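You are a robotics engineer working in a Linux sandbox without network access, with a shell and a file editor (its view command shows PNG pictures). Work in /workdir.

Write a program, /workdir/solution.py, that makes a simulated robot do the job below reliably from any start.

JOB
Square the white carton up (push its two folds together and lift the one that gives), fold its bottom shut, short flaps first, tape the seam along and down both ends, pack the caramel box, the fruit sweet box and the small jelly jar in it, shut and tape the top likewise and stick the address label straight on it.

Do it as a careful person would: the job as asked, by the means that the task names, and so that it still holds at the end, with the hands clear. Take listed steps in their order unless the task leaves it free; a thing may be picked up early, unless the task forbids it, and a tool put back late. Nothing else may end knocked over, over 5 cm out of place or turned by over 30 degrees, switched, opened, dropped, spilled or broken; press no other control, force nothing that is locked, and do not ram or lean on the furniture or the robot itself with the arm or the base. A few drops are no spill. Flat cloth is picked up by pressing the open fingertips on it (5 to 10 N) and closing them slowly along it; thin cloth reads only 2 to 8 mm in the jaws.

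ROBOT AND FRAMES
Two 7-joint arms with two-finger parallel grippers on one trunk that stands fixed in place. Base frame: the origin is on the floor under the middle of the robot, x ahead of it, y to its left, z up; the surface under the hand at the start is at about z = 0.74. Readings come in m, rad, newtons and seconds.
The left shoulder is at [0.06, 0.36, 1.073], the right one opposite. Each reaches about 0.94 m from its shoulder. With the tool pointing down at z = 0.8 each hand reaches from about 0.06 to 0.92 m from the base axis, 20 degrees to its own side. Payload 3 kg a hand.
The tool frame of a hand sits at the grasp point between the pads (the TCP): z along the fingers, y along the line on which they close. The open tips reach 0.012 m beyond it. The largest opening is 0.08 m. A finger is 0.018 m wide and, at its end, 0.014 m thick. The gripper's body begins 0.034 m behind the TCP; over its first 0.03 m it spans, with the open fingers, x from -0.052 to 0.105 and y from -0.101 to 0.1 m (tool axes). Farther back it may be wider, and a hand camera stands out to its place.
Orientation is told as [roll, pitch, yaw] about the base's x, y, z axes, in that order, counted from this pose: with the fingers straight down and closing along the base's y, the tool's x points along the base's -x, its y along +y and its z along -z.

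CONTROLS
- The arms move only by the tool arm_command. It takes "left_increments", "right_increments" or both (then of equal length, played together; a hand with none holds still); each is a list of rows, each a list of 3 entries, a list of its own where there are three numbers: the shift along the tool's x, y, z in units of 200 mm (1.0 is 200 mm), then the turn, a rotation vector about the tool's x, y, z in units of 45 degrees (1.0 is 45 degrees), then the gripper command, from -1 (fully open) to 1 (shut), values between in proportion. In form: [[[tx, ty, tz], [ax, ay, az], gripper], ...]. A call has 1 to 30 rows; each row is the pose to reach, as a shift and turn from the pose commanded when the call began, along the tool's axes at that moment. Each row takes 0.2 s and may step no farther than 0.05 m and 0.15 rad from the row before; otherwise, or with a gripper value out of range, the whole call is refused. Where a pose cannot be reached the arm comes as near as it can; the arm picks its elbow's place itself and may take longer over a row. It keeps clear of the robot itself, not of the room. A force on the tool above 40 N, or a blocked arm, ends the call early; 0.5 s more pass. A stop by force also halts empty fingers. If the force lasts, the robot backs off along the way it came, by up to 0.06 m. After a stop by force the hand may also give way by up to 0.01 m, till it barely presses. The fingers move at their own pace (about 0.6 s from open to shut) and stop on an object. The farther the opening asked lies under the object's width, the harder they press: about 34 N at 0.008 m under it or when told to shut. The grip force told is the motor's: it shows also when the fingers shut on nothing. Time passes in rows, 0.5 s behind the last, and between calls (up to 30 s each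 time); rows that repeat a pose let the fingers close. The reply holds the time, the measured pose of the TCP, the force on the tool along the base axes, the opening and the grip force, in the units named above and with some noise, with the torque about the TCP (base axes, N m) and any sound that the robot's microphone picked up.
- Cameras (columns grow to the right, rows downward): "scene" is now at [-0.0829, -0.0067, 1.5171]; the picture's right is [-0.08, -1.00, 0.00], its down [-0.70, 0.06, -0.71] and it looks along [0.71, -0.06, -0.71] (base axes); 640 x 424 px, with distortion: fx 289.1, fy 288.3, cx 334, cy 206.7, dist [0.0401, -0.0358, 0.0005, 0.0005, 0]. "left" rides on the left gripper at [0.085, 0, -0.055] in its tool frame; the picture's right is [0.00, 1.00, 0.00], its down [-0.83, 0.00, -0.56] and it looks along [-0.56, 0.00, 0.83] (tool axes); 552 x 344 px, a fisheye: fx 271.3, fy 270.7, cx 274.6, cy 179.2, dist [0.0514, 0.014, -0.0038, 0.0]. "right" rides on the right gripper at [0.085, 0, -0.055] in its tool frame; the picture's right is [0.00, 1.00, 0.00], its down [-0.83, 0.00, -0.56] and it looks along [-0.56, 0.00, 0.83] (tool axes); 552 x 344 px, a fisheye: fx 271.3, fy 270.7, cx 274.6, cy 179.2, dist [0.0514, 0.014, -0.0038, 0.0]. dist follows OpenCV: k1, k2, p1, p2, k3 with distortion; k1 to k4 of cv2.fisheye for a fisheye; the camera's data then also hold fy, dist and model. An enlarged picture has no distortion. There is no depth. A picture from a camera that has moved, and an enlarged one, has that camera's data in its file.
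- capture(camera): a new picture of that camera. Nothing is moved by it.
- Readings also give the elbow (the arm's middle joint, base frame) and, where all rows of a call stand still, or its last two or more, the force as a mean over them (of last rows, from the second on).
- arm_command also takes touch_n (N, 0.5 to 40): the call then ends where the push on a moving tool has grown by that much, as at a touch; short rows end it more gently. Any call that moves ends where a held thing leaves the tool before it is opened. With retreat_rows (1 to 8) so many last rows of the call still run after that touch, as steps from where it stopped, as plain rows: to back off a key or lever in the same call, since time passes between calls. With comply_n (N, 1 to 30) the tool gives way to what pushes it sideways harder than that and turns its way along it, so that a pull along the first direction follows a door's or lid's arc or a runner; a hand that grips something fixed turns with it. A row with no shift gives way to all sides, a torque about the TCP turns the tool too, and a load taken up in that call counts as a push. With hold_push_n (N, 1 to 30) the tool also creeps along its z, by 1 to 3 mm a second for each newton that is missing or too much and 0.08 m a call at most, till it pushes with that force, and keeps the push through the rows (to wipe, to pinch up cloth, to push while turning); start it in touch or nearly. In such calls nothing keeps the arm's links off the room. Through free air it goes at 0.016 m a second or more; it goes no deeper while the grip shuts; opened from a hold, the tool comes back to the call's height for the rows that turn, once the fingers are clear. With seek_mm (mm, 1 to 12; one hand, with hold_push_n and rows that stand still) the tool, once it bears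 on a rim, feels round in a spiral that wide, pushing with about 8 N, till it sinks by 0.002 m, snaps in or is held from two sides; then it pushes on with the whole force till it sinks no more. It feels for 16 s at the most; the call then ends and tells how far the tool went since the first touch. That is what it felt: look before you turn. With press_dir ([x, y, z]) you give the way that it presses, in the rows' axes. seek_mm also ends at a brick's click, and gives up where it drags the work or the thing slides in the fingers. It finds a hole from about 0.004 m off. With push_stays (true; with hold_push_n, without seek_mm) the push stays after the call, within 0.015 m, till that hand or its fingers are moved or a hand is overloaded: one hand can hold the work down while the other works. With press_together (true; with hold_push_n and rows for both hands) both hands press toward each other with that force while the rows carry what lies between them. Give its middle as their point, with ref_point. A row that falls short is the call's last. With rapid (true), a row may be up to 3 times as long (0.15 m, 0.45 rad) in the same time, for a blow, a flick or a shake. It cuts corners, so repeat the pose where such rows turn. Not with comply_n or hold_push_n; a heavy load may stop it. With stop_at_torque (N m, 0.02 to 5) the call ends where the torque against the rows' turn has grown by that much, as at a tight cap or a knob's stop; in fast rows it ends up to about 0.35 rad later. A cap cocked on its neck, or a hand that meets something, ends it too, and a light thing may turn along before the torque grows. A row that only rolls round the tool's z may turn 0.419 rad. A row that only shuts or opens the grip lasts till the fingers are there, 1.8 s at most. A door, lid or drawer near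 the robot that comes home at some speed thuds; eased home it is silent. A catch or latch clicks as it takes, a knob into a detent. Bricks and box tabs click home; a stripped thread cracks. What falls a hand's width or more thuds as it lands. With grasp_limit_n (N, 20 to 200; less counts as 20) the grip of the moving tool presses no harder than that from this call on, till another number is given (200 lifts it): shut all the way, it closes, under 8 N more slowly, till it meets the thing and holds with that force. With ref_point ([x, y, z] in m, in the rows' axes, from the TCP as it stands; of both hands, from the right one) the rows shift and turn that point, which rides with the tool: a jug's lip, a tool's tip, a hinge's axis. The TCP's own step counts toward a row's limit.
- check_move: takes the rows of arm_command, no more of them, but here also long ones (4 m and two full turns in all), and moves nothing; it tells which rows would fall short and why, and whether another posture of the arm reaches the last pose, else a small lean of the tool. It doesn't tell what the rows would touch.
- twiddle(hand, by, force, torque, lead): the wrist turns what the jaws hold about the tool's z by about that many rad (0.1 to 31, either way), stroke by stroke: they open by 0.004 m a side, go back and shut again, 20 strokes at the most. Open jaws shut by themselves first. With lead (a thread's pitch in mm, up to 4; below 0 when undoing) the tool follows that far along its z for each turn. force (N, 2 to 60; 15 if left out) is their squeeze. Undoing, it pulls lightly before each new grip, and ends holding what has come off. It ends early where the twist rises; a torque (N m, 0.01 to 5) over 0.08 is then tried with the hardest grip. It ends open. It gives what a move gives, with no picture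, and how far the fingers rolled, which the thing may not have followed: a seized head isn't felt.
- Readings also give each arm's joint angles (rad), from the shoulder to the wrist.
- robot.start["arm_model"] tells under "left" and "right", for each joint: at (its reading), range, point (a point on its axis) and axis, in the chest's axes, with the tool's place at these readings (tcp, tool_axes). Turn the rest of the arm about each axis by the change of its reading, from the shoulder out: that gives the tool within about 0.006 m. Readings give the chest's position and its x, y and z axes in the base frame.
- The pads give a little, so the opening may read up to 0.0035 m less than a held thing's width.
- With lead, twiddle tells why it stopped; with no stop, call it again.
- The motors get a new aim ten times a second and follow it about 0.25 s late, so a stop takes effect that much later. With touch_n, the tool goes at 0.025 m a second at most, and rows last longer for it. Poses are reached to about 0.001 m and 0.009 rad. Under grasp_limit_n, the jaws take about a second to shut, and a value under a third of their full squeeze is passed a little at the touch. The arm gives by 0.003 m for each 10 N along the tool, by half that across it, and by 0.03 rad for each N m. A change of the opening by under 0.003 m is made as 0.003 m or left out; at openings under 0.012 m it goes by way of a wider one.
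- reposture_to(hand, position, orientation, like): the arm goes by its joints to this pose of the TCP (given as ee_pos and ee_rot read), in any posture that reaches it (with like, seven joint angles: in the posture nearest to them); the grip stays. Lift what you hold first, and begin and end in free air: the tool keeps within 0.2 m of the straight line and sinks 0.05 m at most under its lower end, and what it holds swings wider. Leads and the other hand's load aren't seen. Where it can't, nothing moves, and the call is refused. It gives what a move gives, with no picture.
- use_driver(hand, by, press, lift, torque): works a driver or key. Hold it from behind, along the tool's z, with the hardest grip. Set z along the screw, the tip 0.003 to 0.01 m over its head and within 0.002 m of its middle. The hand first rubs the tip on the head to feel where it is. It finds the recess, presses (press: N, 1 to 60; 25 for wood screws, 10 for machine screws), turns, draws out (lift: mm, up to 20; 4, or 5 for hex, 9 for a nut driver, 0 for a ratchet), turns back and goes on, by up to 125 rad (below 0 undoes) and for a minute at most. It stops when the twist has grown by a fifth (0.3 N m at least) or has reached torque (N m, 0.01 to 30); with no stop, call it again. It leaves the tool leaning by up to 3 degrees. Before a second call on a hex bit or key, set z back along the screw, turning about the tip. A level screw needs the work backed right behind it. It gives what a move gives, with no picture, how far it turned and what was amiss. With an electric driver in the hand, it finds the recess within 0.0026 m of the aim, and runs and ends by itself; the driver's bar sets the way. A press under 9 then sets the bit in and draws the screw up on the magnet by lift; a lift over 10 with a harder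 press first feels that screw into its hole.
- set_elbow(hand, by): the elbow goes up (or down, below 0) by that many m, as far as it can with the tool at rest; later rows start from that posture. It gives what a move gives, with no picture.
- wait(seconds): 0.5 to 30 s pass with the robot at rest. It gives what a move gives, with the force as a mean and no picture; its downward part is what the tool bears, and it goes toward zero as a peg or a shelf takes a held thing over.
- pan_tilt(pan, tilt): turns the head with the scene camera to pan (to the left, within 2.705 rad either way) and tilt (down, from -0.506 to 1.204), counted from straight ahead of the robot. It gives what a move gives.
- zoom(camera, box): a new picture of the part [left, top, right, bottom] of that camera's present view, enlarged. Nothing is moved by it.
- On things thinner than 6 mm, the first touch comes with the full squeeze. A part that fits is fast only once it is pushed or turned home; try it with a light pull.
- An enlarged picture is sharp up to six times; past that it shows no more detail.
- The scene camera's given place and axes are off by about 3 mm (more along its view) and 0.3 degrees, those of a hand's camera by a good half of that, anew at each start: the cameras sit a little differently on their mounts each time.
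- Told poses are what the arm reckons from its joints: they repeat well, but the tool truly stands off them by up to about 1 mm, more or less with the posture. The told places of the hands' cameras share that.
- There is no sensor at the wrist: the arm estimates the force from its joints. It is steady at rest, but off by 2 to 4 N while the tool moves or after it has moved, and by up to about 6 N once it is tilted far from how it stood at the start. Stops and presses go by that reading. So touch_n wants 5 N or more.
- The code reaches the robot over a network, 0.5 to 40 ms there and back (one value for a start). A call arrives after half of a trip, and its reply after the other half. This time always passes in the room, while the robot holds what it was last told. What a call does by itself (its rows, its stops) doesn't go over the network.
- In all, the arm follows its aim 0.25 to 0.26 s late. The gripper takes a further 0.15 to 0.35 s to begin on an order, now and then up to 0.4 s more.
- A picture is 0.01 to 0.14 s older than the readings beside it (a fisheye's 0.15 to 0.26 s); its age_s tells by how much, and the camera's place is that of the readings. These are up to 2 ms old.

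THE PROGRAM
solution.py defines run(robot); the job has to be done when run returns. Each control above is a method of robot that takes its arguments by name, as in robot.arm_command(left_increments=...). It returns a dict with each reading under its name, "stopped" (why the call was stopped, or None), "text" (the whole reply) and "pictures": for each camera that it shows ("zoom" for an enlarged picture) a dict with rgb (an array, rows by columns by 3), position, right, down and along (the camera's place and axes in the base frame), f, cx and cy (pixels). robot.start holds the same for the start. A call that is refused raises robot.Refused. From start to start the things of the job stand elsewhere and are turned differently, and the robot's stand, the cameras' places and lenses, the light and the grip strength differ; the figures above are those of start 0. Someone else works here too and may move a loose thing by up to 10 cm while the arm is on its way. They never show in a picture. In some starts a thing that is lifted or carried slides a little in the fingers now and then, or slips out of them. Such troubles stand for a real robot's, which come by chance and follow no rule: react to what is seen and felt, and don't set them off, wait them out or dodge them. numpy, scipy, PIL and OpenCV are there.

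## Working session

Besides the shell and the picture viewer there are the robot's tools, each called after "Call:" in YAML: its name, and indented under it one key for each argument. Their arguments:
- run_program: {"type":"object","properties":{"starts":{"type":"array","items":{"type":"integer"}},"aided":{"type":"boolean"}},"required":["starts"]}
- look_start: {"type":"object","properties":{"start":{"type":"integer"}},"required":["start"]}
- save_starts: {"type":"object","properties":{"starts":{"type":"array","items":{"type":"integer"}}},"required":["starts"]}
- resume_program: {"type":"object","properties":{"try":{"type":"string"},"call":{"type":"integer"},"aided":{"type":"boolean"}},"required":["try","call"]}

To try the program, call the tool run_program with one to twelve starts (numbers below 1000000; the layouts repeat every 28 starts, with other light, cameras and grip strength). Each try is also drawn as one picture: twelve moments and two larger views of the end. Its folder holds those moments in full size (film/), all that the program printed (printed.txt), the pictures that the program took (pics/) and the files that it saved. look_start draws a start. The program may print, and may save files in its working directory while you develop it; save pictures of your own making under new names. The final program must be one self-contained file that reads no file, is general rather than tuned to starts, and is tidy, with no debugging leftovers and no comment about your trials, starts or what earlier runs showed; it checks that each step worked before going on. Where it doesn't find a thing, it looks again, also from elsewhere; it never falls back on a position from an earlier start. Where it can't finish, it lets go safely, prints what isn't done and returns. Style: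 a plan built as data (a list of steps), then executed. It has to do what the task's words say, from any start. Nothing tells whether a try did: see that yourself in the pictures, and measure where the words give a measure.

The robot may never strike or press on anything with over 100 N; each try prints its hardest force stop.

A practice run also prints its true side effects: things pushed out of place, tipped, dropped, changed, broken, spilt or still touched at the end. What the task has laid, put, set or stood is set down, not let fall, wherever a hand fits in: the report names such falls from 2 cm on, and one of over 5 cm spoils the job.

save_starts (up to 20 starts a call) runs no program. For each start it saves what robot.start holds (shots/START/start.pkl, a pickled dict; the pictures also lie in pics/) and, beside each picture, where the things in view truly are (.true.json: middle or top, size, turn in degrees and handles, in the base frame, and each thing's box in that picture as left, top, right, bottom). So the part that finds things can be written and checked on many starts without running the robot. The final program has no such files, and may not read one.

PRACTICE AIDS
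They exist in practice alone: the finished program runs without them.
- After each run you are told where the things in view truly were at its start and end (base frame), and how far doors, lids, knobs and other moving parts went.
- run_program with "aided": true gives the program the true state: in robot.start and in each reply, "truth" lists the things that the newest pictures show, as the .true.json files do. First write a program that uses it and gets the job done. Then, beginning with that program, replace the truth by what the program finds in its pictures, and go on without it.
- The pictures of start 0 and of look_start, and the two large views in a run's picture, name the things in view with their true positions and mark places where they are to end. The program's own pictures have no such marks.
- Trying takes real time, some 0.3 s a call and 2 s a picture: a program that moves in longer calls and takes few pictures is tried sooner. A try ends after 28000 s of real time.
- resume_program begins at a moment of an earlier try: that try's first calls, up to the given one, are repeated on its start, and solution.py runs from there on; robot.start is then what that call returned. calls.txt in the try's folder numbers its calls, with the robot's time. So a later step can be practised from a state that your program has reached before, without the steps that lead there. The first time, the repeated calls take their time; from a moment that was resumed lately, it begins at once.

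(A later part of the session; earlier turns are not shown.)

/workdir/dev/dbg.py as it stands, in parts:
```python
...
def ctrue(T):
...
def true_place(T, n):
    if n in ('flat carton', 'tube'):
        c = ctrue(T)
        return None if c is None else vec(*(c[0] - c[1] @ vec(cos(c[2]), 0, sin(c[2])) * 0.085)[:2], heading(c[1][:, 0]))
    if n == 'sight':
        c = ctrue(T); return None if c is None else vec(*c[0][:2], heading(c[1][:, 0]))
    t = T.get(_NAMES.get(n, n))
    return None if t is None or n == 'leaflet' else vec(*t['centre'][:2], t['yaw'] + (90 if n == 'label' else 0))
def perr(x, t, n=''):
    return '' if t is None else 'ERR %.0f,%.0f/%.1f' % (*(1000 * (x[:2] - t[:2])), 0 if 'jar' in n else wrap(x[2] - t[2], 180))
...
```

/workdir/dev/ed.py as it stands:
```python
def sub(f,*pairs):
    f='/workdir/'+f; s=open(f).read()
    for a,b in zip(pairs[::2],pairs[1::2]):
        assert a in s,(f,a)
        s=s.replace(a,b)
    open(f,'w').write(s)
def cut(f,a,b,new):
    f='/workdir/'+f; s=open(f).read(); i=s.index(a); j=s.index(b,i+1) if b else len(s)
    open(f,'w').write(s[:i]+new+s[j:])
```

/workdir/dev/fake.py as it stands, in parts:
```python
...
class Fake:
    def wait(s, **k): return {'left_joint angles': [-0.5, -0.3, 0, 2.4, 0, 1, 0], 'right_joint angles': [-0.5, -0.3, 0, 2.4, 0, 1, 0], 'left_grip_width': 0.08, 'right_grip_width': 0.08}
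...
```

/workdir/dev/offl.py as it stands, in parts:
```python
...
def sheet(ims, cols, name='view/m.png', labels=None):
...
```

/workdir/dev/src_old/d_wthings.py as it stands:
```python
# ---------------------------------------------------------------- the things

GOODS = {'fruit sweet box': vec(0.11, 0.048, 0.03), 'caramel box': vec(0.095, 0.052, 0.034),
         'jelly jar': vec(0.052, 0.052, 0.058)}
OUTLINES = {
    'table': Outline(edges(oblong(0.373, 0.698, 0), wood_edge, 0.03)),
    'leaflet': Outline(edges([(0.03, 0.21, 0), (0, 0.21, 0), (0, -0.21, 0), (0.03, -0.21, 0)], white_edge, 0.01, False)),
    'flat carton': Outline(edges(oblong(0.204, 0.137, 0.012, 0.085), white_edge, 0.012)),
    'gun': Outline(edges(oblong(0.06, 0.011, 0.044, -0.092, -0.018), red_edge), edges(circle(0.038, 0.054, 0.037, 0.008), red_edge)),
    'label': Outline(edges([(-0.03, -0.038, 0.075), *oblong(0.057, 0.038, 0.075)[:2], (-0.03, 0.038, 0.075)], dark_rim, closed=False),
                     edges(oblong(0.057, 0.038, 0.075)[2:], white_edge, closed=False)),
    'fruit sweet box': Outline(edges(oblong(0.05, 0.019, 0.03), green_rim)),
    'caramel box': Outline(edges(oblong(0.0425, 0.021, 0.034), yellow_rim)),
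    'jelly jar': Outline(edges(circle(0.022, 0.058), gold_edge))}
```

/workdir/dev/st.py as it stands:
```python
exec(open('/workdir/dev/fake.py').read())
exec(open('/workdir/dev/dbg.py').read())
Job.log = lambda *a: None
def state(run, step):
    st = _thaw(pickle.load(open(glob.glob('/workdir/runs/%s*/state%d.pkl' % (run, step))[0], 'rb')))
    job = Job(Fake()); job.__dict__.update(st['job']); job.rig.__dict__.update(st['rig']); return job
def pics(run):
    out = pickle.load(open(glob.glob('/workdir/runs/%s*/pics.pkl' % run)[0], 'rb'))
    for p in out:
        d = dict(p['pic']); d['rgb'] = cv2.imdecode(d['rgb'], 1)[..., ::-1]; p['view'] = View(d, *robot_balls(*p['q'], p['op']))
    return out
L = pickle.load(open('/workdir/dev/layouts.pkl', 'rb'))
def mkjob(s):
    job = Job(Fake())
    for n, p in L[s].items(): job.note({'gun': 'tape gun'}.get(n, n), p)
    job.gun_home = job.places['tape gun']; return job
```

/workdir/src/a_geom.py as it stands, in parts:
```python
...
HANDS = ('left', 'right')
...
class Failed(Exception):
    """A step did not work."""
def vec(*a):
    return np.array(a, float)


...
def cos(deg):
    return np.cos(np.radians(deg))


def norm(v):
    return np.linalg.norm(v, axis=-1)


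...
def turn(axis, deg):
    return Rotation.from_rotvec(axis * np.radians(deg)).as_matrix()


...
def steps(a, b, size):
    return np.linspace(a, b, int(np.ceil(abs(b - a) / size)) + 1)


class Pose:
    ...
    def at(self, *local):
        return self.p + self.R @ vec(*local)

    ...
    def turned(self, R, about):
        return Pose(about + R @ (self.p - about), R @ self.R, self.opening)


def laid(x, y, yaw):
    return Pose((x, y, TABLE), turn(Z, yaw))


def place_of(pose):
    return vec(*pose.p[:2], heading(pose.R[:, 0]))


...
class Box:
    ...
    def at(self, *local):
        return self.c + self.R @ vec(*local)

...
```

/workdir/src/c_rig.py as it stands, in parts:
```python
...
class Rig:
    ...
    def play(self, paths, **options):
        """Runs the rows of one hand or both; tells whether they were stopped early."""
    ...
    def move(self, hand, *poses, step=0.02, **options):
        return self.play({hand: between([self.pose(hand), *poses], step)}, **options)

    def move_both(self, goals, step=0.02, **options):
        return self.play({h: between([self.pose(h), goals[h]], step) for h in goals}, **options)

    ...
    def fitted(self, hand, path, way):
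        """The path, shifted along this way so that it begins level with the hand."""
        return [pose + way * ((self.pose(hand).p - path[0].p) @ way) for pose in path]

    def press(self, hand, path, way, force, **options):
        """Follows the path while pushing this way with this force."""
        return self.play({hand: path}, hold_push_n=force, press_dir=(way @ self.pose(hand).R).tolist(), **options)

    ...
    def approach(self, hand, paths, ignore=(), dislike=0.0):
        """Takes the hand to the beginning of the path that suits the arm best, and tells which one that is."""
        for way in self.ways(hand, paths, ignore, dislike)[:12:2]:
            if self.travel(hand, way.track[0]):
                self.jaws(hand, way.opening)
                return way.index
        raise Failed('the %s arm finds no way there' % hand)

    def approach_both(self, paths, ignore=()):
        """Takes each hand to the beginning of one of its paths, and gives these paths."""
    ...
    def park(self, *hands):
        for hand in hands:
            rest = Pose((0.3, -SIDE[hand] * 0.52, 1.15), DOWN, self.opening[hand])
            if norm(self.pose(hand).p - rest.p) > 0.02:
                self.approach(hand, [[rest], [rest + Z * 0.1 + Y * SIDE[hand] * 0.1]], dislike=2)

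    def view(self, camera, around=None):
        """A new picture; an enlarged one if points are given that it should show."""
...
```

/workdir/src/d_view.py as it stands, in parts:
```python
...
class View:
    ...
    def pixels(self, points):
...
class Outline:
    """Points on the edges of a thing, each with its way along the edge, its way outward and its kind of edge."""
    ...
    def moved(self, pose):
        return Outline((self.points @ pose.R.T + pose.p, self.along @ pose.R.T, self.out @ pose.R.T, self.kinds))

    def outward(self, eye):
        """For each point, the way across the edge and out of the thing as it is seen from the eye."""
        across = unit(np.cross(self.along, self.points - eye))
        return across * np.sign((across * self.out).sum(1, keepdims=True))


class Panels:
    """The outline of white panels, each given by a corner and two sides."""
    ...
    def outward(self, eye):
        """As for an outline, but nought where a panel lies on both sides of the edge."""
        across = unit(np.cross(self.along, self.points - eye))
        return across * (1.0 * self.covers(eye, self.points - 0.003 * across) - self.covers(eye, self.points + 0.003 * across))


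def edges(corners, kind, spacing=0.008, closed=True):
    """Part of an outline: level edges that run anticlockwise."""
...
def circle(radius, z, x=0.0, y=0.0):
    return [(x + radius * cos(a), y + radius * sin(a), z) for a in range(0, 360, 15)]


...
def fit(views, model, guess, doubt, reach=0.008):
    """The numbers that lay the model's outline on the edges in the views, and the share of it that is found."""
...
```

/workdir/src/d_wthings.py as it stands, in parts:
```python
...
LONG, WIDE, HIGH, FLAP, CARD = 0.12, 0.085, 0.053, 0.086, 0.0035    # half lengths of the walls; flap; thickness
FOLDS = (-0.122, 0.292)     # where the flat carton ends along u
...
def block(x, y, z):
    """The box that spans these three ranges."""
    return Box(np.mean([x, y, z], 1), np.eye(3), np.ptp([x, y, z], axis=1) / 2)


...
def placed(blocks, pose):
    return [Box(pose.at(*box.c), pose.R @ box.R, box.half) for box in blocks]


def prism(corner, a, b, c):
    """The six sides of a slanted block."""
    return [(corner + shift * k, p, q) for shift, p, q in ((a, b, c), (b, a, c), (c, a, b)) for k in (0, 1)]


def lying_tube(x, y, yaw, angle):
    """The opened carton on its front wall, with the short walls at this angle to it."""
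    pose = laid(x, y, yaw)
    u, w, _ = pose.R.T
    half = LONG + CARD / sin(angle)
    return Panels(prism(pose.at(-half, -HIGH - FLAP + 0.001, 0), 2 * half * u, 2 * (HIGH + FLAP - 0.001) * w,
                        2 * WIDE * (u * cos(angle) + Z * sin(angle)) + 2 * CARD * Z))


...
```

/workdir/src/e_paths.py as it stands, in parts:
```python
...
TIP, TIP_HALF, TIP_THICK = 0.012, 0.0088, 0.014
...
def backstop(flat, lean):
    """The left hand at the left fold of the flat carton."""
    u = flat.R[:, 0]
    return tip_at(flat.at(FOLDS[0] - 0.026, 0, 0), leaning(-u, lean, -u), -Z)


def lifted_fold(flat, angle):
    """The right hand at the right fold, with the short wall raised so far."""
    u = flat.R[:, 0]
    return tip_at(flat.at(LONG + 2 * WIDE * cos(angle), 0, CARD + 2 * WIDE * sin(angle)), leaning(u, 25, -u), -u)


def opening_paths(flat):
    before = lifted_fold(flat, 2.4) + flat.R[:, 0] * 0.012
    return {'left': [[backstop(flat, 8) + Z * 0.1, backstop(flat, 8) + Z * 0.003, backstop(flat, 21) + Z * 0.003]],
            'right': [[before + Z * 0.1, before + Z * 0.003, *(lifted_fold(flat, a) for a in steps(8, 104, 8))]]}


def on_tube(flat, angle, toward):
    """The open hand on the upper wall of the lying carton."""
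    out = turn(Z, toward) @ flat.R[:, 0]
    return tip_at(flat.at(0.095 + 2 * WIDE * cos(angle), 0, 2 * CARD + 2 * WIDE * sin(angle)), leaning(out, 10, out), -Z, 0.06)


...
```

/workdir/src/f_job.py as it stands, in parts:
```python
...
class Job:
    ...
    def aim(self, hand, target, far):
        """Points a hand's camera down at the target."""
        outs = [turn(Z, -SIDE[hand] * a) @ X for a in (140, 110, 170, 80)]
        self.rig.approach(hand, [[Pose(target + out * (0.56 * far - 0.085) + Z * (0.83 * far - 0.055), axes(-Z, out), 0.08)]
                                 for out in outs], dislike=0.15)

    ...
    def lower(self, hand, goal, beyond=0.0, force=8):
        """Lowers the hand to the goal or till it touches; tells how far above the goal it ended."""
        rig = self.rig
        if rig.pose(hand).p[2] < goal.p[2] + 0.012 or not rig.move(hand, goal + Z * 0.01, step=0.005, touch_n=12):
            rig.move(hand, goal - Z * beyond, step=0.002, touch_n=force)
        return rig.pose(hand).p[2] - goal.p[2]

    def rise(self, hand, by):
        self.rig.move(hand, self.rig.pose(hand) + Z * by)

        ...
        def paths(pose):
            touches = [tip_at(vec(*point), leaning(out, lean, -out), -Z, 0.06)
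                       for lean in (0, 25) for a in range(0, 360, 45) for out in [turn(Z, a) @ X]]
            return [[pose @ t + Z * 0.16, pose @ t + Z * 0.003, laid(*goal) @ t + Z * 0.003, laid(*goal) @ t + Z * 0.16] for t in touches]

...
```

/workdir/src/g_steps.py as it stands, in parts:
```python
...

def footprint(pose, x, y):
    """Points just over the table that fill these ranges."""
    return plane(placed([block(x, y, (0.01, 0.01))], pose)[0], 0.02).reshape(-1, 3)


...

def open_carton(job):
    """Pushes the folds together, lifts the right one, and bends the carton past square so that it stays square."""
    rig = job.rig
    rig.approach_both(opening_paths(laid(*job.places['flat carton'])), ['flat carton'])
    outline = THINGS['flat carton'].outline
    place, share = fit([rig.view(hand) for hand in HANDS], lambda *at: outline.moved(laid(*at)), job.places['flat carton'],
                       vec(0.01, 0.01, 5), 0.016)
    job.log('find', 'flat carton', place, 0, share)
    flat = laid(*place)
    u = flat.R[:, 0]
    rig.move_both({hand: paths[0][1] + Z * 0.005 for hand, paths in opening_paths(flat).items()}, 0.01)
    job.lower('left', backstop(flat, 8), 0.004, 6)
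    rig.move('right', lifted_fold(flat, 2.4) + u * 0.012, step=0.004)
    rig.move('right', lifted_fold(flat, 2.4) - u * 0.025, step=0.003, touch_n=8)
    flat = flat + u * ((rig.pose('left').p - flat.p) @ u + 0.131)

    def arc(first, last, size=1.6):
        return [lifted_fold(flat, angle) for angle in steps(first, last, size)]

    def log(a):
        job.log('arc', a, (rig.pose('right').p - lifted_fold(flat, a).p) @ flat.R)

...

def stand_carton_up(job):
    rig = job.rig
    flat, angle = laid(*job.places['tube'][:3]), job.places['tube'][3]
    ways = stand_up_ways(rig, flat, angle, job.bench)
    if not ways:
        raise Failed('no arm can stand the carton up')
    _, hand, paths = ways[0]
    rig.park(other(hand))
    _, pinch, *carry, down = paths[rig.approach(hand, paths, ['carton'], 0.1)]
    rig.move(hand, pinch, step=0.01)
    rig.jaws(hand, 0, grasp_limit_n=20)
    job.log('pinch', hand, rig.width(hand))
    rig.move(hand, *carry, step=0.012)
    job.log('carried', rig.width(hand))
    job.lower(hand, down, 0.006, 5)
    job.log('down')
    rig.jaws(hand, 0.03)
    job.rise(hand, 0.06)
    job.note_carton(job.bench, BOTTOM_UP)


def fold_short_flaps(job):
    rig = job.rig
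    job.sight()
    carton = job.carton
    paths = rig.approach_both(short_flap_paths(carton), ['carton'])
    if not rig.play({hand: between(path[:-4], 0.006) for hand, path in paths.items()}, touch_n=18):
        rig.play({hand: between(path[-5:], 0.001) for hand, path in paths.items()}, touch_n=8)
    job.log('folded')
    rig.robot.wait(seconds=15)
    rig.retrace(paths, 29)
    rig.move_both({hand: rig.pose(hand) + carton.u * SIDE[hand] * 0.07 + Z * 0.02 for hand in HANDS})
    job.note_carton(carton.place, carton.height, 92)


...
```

```bash
cd /workdir; for r in 041 042 043; do cat runs/${r}_start0/printed.txt | cut -c1-190; echo; done
```

```text
== 0 look the table over #1 t=1 real 0
  find table [ 0.863 -0.034  0.506] 0.79 0.81 
  find leaflet [ 0.961  0.004 11.187] 1.00 0.94 
  find flat carton [  0.651   0.03  -77.005] 0.99 0.98 ERR 5,0/0.2
  find tape gun [ 0.702 -0.327  4.377] 0.80 0.68 ERR 5,1/0.4
  find label [ 0.712 -0.487 -6.929] 0.98 1.00 ERR 6,-2/0.1
  find fruit sweet box [ 0.686  0.317 71.643] 0.94 1.00 ERR 5,1/-0.4
  find caramel box [ 0.581  0.297 48.368] 0.67 0.88 ERR 7,3/0.4
  find jelly jar [ 0.837  0.339 -0.   ] 1.00 1.00 ERR 4,1/0.0
== 1 choose where to work #7 t=7 real 12
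#7 places [ 0.5888 0.0528 -52. ] 6.3111 [ 0.638 0.1462 -73.4936] [ 0.6512 0.0299 -77.0053] F [-2. 0. -1.] [ 2. -1. -0.]
== 2 set the goods aside #7 t=7 real 44
#7 spots jelly jar 12 [array([0.7835, 0.4338, 0.5064])] F [-2. 0. -1.] [ 2. -1. -0.]
  find jelly jar [0.831 0.337 0.   ] 1.00 1.00 ERR -2,-1/0.0
#22 spots caramel box 12 [array([0.583 , 0.4811, 0.5064])] F [-2. 0. -2.] [ 4. 1. -1.] th=2.0 c=[ 0.666 -0.053 0.747] yaw=-77.2 tilt=0.3
  find caramel box [ 0.574  0.292 47.882] 0.98 1.00 ERR -0,-2/-0.1
#35 spots fruit sweet box 12 [array([ 0.7074, 0.5558, -44.4936])] F [-0. -1. -1.] [ 2. -1. -1.] th=2.0 c=[ 0.666 -0.053 0.747] yaw=-77.0 tilt=0.3
  find fruit sweet box [ 0.682  0.313 71.4  ] 1.00 1.00 ERR 1,-3/-0.6
== 3 slide the flat carton clear #48 t=111 real 149
  find flat carton [  0.642   0.026 -77.38 ] 0.70 0.74 ERR -4,-3/-0.2
  find flat carton [  0.637   0.124 -75.632] 0.68 0.74 ERR -5,-3/-0.1
  find flat carton [  0.64    0.141 -73.785] 0.71 0.59 ERR -3,-4/1.0
== 4 open the carton #67 t=142 real 183
  find flat carton [  0.639   0.146 -75.065] 0.00 0.46 ERR -4,1/-0.3
#78 pushed -0.0137 F [-2. 0. -0.] [ 3. -1. -0.] th=2.0 c=[0.661 0.079 0.747] yaw=-75.0 tilt=0.1
#79 lifted -0.0084 F [-6. 15. 0.] [ 5. -12. -2.] th=18.4 c=[0.659 0.09 0.771] yaw=-74.8 tilt=0.1
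#80 65 F [-7. 14. 5.] [ 5. -12. 3.] th=65.7 c=[0.649 0.127 0.821] yaw=-74.9 tilt=0.1
#82 104 F [-5. 17. -4.] [ 8. -17. 0.] th=122.8 c=[0.644 0.151 0.83 ] yaw=-75.0 tilt=1.2
  STOP #83 stopped in row 22 (right hand): the force on the tool passed its limit at 43 N (the readings are from after the stop); the commanded pose is now the measured on
#83 60 F [-1. 1. -1.] [ 2. -1. -2.] th=58.0 c=[0.664 0.08 0.816] yaw=-74.5 tilt=0.0
== 5 square the carton #84 t=185 real 237
#92 tube [0.648 0.12 ] [-75.2 69.8] 0.55 ERR -4,-3/-0.7 th=53.2 c=[0.666 0.075 0.812] yaw=-74.5 tilt=0.1
#97 on F [-2. 0. -1.] [ 2. 0. -0.] th=53.2 c=[0.666 0.075 0.812] yaw=-74.5 tilt=0.1
#98 114 F [-2. 0. -1.] [3. 0. 0.] th=30.3 c=[0.659 0.167 0.787] yaw=-87.9 tilt=0.1
  REFUSED arm_command row 1 steps farther than a row can; nothing moved
 or (lambda job, step, args: step(job, *args)))(job, step, args)
                                                          ~~~~^^^^^^^^^^^^
  File "solution.py", line 1288, in square_carton
    rig.play({'right': [on_tube(flat, a, toward) for a in steps(116, 134, 1)]}, touch_n=12)
    ~~~~~~~~^^^^^^^^^^^^^^^^^^^^^^^^^^^^^^^^^^^^^^^^^^^^^^^^^^^^^^^^^^^^^^^^^^^^^^^^^^^^^^^
  File "solution.py", line 295, in play
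    self.reading = self.robot.arm_command(**rows, **options)
                   ~~~~~~~~~~~~~~~~~~~~~~^^^^^^^^^^^^^^^^^^^
  File "solution.py", line 1405, in f
    try: rep = getattr(s.r, n)(**kw)
               ~~~~~~~~~~~~~~~^^^^^^
           ~~~~~~~~~~~~^^
Refused: row 1 steps farther than a row can; nothing moved


== 4 open the carton #68 t=143 real 0
  find flat carton [  0.639   0.146 -74.978] 0.00 0.50 ERR -4,1/-0.2
#79 arc 2.4 [-0.0008 0.0004 0.0004] F [-0. 0. -2.] [4. 0. 0.] th=2.0 c=[0.661 0.078 0.747] yaw=-75.0 tilt=0.0
#80 arc 18 [-0.0797 -0.0001 -0.0003] F [1. 1. 0.] [ 1. 0. -2.] th=2.0 c=[0.662 0.078 0.747] yaw=-74.9 tilt=0.0
  REFUSED arm_command row 1 steps farther than a row can; nothing moved
~~~~~~~~~~~~~~~~~~~~^^^^^^^^^^^^^^^^^
  File "solution.py", line 1470, in <lambda>
    (globals().get('attempt') or (lambda job, step, args: step(job, *args)))(job, step, args)
                                                          ~~~~^^^^^^^^^^^^
  File "solution.py", line 1254, in open_carton
    rig.play({'right': arc(19, 45)})
    ~~~~~~~~^^^^^^^^^^^^^^^^^^^^^^^^
  File "solution.py", line 295, in play
    self.reading = self.robot.arm_command(**rows, **options)
                   ~~~~~~~~~~~~~~~~~~~~~~^^^^^^^^^^^^^^^^^^^
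  File "solution.py", line 1420, in f
    try: rep = getattr(s.r, n)(**kw)
               ~~~~~~~~~~~~~~~^^^^^^
           ~~~~~~~~~~~~^^
Refused: row 1 steps farther than a row can; nothing moved


== 4 open the carton #68 t=143 real 0
  find flat carton [  0.639   0.146 -74.991] 0.00 0.47 ERR -4,1/-0.2
#79 arc 2.4 [-0.0007 -0.0001 0.001 ] F [-1. 2. -2.] [ 1. 2. -1.] th=2.0 c=[0.661 0.079 0.747] yaw=-75.0 tilt=0.0
#80 arc 2.4 [-0.0066 0.0004 0.0007] F [-4. 12. -1.] [ 6. -12. -2.] th=2.0 c=[0.66 0.084 0.747] yaw=-75.0 tilt=0.0
#81 arc 2.4 [-0.0077 0.0009 0.0015] F [-4. 14. -0.] [ 7. -15. -3.] th=2.0 c=[0.659 0.086 0.747] yaw=-75.1 tilt=0.0
#82 arc 2.4 [-0.008 0.0004 0.0012] F [-4. 15. -0.] [ 8. -16. -2.] th=2.0 c=[0.659 0.086 0.747] yaw=-75.0 tilt=0.0
#83 arc 4 [-0.0088 0.0006 -0. ] F [-5. 16. -0.] [ 7. -15. -2.] th=3.8 c=[0.659 0.086 0.749] yaw=-75.2 tilt=0.0
#84 arc 7 [-0.0087 -0. 0.0004] F [-5. 16. -0.] [ 6. -14. -0.] th=7.0 c=[0.659 0.087 0.754] yaw=-75.1 tilt=0.1
#85 arc 18 [-0.0089 0. 0.0007] F [-5. 16. -1.] [ 8. -14. 1.] th=18.2 c=[0.658 0.09 0.77 ] yaw=-75.1 tilt=0.1
#86 arc 45 [-0.0045 -0.0002 0.0011] F [-4. 9. -1.] [ 5. -7. 2.] th=45.5 c=[0.654 0.106 0.805] yaw=-74.8 tilt=0.1
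#88 arc 75 [-0.0022 -0. 0.0012] F [-2. 6. -3.] [ 4. -4. 3.] th=76.8 c=[0.645 0.141 0.829] yaw=-74.7 tilt=1.8
#89 arc 84 [0.0028 0.0008 0.0014] F [-4. 11. -2.] [ 4. -6. 8.] th=86.0 c=[0.643 0.149 0.832] yaw=-75.0 tilt=1.5
#90 arc 84 [0.0002 0.0008 0.0016] F [-1. -0. -3.] [ 4. -2. 10.] th=85.3 c=[0.642 0.15 0.829] yaw=-74.9 tilt=0.1
#91 arc 114 [-0.002 -0.0012 -0.0007] F [-1. -0. -3.] [3. 0. 2.] th=116.7 c=[0.63 0.193 0.819] yaw=-75.0 tilt=0.0
#92 arc 134 [ 0.0011 -0.0006 -0.0005] F [-1. -0. -3.] [ 2. -2. 5.] th=135.0 c=[0.624 0.219 0.804] yaw=-74.9 tilt=0.1
#94 arc 88 [-0.0001 0. 0.0088] F [-1. 0. -3.] [ 3. -0. 1.] th=82.8 c=[0.642 0.153 0.828] yaw=-74.6 tilt=0.1
== 5 square the carton #95 t=209 real 79
#103 tube [0.635 0.162] [-74.7 83.2] 0.65 ERR -4,-2/-0.0 th=81.2 c=[0.643 0.151 0.828] yaw=-74.6 tilt=0.1
#108 on F [-2. -0. -1.] [0. 0. 3.] th=81.1 c=[0.643 0.151 0.827] yaw=-74.7 tilt=0.1
#109 114 F [-2. -0. -1.] [ 2. -0. 4.] th=112.2 c=[0.631 0.194 0.822] yaw=-74.7 tilt=0.1
#110 134 F [-2. -0. -1.] [ 2. -3. 3.] th=135.0 c=[0.625 0.212 0.803] yaw=-74.5 tilt=0.1
#118 tube [0.637 0.152] [-74.7 87. ] 0.67 ERR -4,-2/-0.1 th=86.7 c=[0.642 0.15 0.828] yaw=-74.6 tilt=0.1
== 6 stand the carton bottom up #118 t=254 real 122
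#127 pinch left 0.0034 F [-3. 2. -3.] [-0. 1. 0.] th=86.7 c=[0.642 0.149 0.828] yaw=-74.6 tilt=0.1
#129 carried 0.0034 F [-0. -0. -1.] [ 2. -1. -0.] bb=-3 th=86.4 c=[0.591 0.056 0.902] yaw=-51.7 tilt=3.0
#131 down F [ 1. -1. -2.] [ 2. -1. -0.] th=84.7 c=[0.588 0.056 0.879] yaw=-52.1 tilt=0.0
== 7 fold the short bottom flaps #133 t=285 real 156
#139 sight [0.587 0.056] [-52.5 -5.8 -0.8 -0.9 1.1 -1.2] 0.89 ERR -0,-0/-0.3 th=84.7 c=[0.587 0.056 0.879] yaw=-52.1 tilt=0.0
#146 folded F [5. 1. 1.] [-4. 2. 0.] lb=170 rb=162 th=89.3 c=[0.589 0.054 0.879] yaw=-51.7 tilt=0.0
== 8 fold the long bottom flaps #148 t=316 real 184
#152 sight [0.588 0.054] [-52.1 -1.5 -2.3 1.3 2.6 1. ] 0.77 ERR -1,-1/-0.5 lb=91 rb=86 th=88.8 c=[0.589 0.056 0.879] yaw=-51.5 tilt=0.0
#159 folded F [-2. 3. 6.] [ 1. -2. 6.] bb=86 fb=86 lb=91 rb=90 ft=2 th=88.9 c=[0.588 0.053 0.879] yaw=-51.7 tilt=0.0
END #161 real 209
```

```bash
cd /workdir; python3 - <<'E'
exec(open('dev/ed.py').read())
cut('src/g_steps.py','def open_carton(job):','def stand_carton_up(job):','''def overbend(job, hand_at, angle):
    """Bends the lying carton far past square by its upper wall, lets the creases set, and eases it back."""
    rig = job.rig
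    rig.press('right', rig.fitted('right', [hand_at(a) for a in (angle, angle, *steps(angle, 114, 1.8))], Z), -Z, 7)
    rig.play({'right': [hand_at(a) for a in steps(115, 134, 1)]}, touch_n=14)
    job.log('bent')
    rig.robot.wait(seconds=SETTING_TIME)
    rig.play({'right': [hand_at(a) + Z * 0.0002 * (134 - a) for a in steps(134, 82, 1.2)]})
    job.rise('right', 0.03)
    job.places['tube'][3] = 90


def open_carton(job):
    """Pushes the folds together and lifts the right one."""
    rig = job.rig
    rig.approach_both(opening_paths(laid(*job.places['flat carton'])), ['flat carton'])
    place, share = fit([rig.view(hand) for hand in HANDS], flat_slab, job.places['flat carton'], vec(0.01, 0.01, 5), 0.016)
    job.log('find', 'flat carton', place, 0, share)
    if share < 0.5:
        raise Failed('the flat carton is no longer where it was')
    flat = laid(*place)
    u, force = flat.R[:, 0], 19 + 4 * job.failures[open_carton]
    rig.move_both({hand: paths[0][1] + Z * 0.005 for hand, paths in opening_paths(flat).items()}, 0.005, touch_n=12)
    flat = flat + Z * np.clip(job.lower('left', backstop(flat, 8), 0.004, 6), -0.001, 0.001) * 0
    rig.move('right', lifted_fold(flat, 2) + u * 0.012, step=0.004, touch_n=12)
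    rig.move('right', lifted_fold(flat, 2) - u * 0.025, step=0.003, touch_n=8)
    flat = flat + u * ((rig.pose('left').p - flat.p) @ u + 0.131)

    def give(angle):
        job.log('arc', angle, (rig.pose('right').p - lifted_fold(flat, angle).p) @ flat.R)
        return (lifted_fold(flat, angle).p - rig.pose('right').p) @ u

    for first, last in ((2, 2), (2, 4), (4, 7), (7, 18)):
        rig.press('right', rig.fitted('right', [lifted_fold(flat, a) for a in np.geomspace(first, last, 9)], u), -u, force)
        if not -0.004 < give(last) < 0.025:
            raise Failed('the fold does not give')
    rig.play({'right': [lifted_fold(flat, a) - u * 0.003 for a in steps(19, 45, 1.6)]}, touch_n=12)
    if abs(give(45)) > 0.015:
        raise Failed('the carton does not open')
    rig.move('left', rig.pose('left').turned(turn(flat.R[:, 1], -17), rig.pose('left').at(TIP_HALF, 0, TIP)) + Z * 0.001)
    rig.play({'right': [lifted_fold(flat, a) for a in steps(46, 75, 1.6)]})
    rig.press('right', [lifted_fold(flat, a) for a in steps(75, 84, 0.6)], -Z, 8)
    job.log('arc', 84, (rig.pose('right').p - lifted_fold(flat, 84).p) @ flat.R)
    rig.move('left', *(rig.pose('left') - u * out + Z * up for out, up in ((0.02, 0.03), (0.05, 0.1), (0.2, 0.15))))
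    job.places['tube'] = vec(*place_of(flat), 84)
    del rig.room['flat carton']
    overbend(job, lambda angle: lifted_fold(flat, angle), 84)


def sight_tube(job):
    """Measures where the opened carton lies and how far it is open."""
    rig, guess = job.rig, job.places['tube']
    rig.room['carton'] = placed([block((-0.135, 0.13 + 2 * WIDE * max(0, cos(guess[3]))), (-0.14, 0.14), (0, 0.18))], laid(*guess[:3]))
    for hand in HANDS:
        job.aim(hand, laid(*guess[:3]).at(0, 0, 0.12), 0.4)
    views = [rig.view(hand) for hand in HANDS]
    values, share = max((fit(views, lying_tube, [*guess[:3], angle], vec(0.02, 0.02, 8, 10), 0.03) for angle in (90, 75, 60, 45)),
                        key=lambda found: found[1])
    job.log('tube', values, share)
    job.places['tube'] = values
    return laid(*values[:3]), values[3]


def square_carton(job):
    rig = job.rig
    for least in (87, 85, 83, 80):
        flat, angle = sight_tube(job)
        if angle > least:
            return
        rig.park('left')
        turns = (0, -30, 30, -60)
        toward = turns[rig.approach('right', [[on_tube(flat, angle, t) + Z * 0.03, *(on_tube(flat, a, t) for a in steps(angle, 134, 10))]
                                              for t in turns], ['carton'], 0.1)]
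        job.lower('right', on_tube(flat, angle, toward), 0.002, 5)
        overbend(job, lambda a: on_tube(flat, a, toward), angle)
    raise Failed('the carton does not stay square')


''')
sub('src/g_steps.py',"    flat = flat + Z * np.clip(job.lower('left', backstop(flat, 8), 0.004, 6), -0.001, 0.001) * 0\n","    job.lower('left', backstop(flat, 8), 0.004, 6)\n",
"def footprint(pose","SETTING_TIME = 20    # seconds for which a crease is held so that it springs back less\n\n\ndef footprint(pose",
"rig.robot.wait(seconds=15)","rig.robot.wait(seconds=SETTING_TIME)")
sub('src/d_wthings.py','def lying_tube(','''def flat_slab(*place):
    pose = laid(*place)
    return Panels(prism(pose.at(FOLDS[0], -HIGH - FLAP + 0.001, 0), *(pose.R * vec(np.ptp(FOLDS), 2 * (HIGH + FLAP - 0.001), 0.0125)).T))


def lying_tube(''')
E
cat > /tmp/t.py <<'E'
exec(open('/workdir/dev/st.py').read())
P=pics('043')
vs=[p for p in P if 'open' in p['tag']]
t=true_place(vs[-1]['T'],'flat carton')
for g in ((0.639,0.146,-75),(0.63,0.15,-73),(0.65,0.14,-77),(0.69,0.14,-77),(0.64,0.2,-75)):
    pl,sh=fit([p['view'] for p in vs],flat_slab,g,vec(.01,.01,5),0.016); print(pl,sh,perr(pl,t))
vs=[p for p in P if 'square' in p['tag']]
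for k in (0,2):
  t=true_place(vs[k+1]['T'],'tube')
  for a in (90,75,60):
    pl,sh=fit([p['view'] for p in vs[k:k+2]],lying_tube,[*t,a],vec(.02,.02,8,10),0.03); print(pl,sh,perr(pl,t),ctrue(vs[k+1]['T'])[2])
ims=[]
for p,m in [(p,flat_slab(*true_place(p['T'],'flat carton'))) for p in P if 'open' in p['tag']]+[(p,lying_tube(*true_place(p['T'],'tube'),ctrue(p['T'])[2])) for p in vs[2:]]:
    v=p['view']; im=u8(v.rgb); x,y=v.pixels(m.points); o=norm(m.outward(v.eye))>0
    for a,b in zip(x[o],y[o]): cv2.circle(im,(int(round(a)),int(round(b))),1,(0,255,0),-1)
    ims.append(im)
sheet(ims,2)
E
export OMP_NUM_THREADS=1; python3 /tmp/t.py
```

```text
[  0.6371   0.1447 -73.8259] 0.5526315789473685 ERR -6,-0/0.9
[  0.6371   0.1447 -73.8277] 0.5657894736842105 ERR -6,-0/0.9
[  0.6455   0.1463 -76.6076] 0.4666666666666667 ERR 3,1/-1.8
[  0.6965   0.1548 -78.7799] 0.32432432432432434 ERR 54,10/-4.0
[  0.6334   0.1941 -76.6184] 0.26666666666666666 ERR -10,49/-1.8
[  0.6365   0.1624 -75.2742  81.3048] 0.7241379310344828 ERR -3,-1/-0.6 81.2
[  0.6368   0.1619 -74.9217  83.3385] 0.7090909090909091 ERR -2,-1/-0.3 81.2
[  0.6367   0.1617 -74.9154  83.5549] 0.6788990825688074 ERR -2,-2/-0.3 81.2
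[  0.6385   0.1529 -74.9362  86.7278] 0.7592592592592593 ERR -2,-2/-0.5 86.7
[  0.6385   0.1529 -74.976   86.7543] 0.7592592592592593 ERR -2,-2/-0.5 86.7
[  0.6385   0.1529 -74.8395  86.7163] 0.7339449541284404 ERR -2,-2/-0.4 86.7
```

View /workdir/view/m.png

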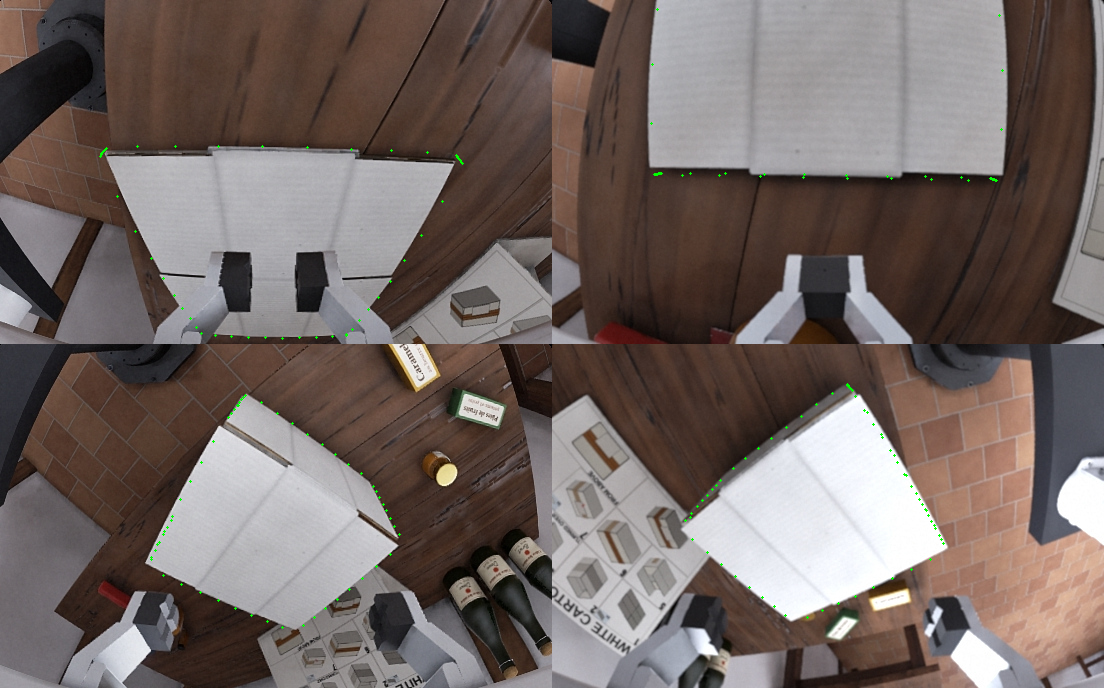

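```bash
cd /workdir; python3 - <<'E'
exec(open('dev/ed.py').read())
cut('src/d_wthings.py','def flat_slab(','def lying_tube(','')
E
cat > /tmp/t.py <<'E'
exec(open('/workdir/dev/st.py').read())
P=pics('043')+pics('041')
vs=[p for p in P if 'open' in p['tag']][:2]
sl=[p for p in P if 'slide' in p['tag']]
def mk(l,r,h,z0,z1,z2):
    return Outline(edges([(r,-h,z2),(r,h,z2),(0.05,h,z1),(l,h,z0),(l,-h,z0),(0.05,-h,z1)],white_edge,0.012))
for views in ([vs]+[[p] for p in sl]):
    t=true_place(views[-1]['T'],'flat carton')
    pl,sh=fit([p['view'] for p in views],lambda *a: mk(*a).moved(laid(*t)),(-.119,.289,.137,.007,.012,.012),vec(.003,.003,.003,.002,.002,.002),0.012); print(pl,sh)
    for par in ((-.119,.2895,.136,.006,.012,.012),(-.1195,.290,.1355,.006,.011,.011)):
      o=mk(*par)
      for d in ((0,0,0),(0.008,-0.008,2),(0.05,0,0),(0.01,-0.05,0)):
        pl,sh=fit([p['view'] for p in views],lambda *a: o.moved(laid(*a)),t+d,vec(.01,.01,5),0.016); print('   %.2f'%sh,perr(pl,t),end='')
      print()
E
export OMP_NUM_THREADS=1; python3 /tmp/t.py
```

```text
Traceback (most recent call last):
  File "/tmp/t.py", line 9, in <module>
    pl,sh=fit([p['view'] for p in views],lambda *a: mk(*a).moved(laid(*t)),(-.119,.289,.137,.007,.012,.012),vec(.003,.003,.003,.002,.002,.002),0.012); print(pl,sh)
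          ~~~^^^^^^^^^^^^^^^^^^^^^^^^^^^^^^^^^^^^^^^^^^^^^^^^^^^^^^^^^^^^^^^^^^^^^^^^^^^^^^^^^^^^^^^^^^^^^^^^^^^^^^^^^^^^^^^^^^^^^^^^^^^^^^^^^^^^^^^^
  File "<string>", line 683, in fit
  File "<string>", line 683, in <lambda>
  File "<string>", line 681, in misses
IndexError: boolean index did not match indexed array along axis 0; size of axis is 116 but size of corresponding boolean axis is 114
```

```bash
cd /workdir; python3 - <<'E'
s=open('/tmp/t.py').read()
s=s.replace("    return Outline(edges([(r,-h,z2),(r,h,z2),(0.05,h,z1),(l,h,z0),(l,-h,z0),(0.05,-h,z1)],white_edge,0.012))",
"    c=np.array([(r,-h,z2),(r,h,z2),(0.05,h,z1),(l,h,z0),(l,-h,z0),(0.05,-h,z1)])+(0,y,0)\n    return Outline(*(edges([a,b],white_edge,norm(a-b)/20,False) for a,b in zip(c,np.roll(c,-1,0))))").replace('z1,z2):','z1,z2,y=0):').replace(".012,.012),vec(.003,.003,.003,.002,.002,.002)",".012,.012,0),vec(.003,.003,.003,.002,.002,.002,.003)")
open('/tmp/t.py','w').write(s)
E
export OMP_NUM_THREADS=1; python3 /tmp/t.py 2>&1 | tail -20
```

```text
[-0.1157  0.2861  0.1381  0.0037  0.0104  0.02   -0.0006] 0.7967479674796748
   0.68 ERR -2,-1/-1.0   0.65 ERR -0,0/1.1   0.25 ERR 42,10/-0.4   0.71 ERR -2,1/-0.9
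   0.64 ERR 1,0/1.5   0.64 ERR 1,0/1.5   0.25 ERR 43,11/-0.2   0.45 ERR -11,33/-1.2
[-0.1193  0.2875  0.1391  0.0035  0.0116  0.014  -0.0032] 0.9761904761904762
   0.73 ERR -1,-2/0.5   0.74 ERR -1,-2/0.5   0.33 ERR 41,8/0.5   0.45 ERR 11,-46/0.3
   0.74 ERR 1,-2/0.6   0.74 ERR 0,-2/0.6   0.36 ERR 45,8/0.7   0.42 ERR 16,-62/0.5
[-0.1199  0.2875  0.1392  0.0032  0.0118  0.0135 -0.0034] 0.9753086419753086
   0.74 ERR -1,-1/0.5   0.74 ERR -1,-1/0.5   0.29 ERR 60,3/-6.9   0.36 ERR 19,-72/0.2
   0.73 ERR 0,-2/0.6   0.73 ERR 0,-2/0.6   0.26 ERR 58,5/-5.8   0.43 ERR 14,-51/0.4
[-0.1194  0.2879  0.1393  0.0035  0.0118  0.0135 -0.0029] 0.9764705882352941
   0.75 ERR -0,-2/0.5   0.75 ERR -0,-2/0.5   0.32 ERR 51,13/0.5   0.43 ERR -42,133/1.3
   0.75 ERR 1,-2/0.6   0.75 ERR 1,-2/0.6   0.29 ERR 54,12/0.6   0.41 ERR 6,-30/-1.6
```

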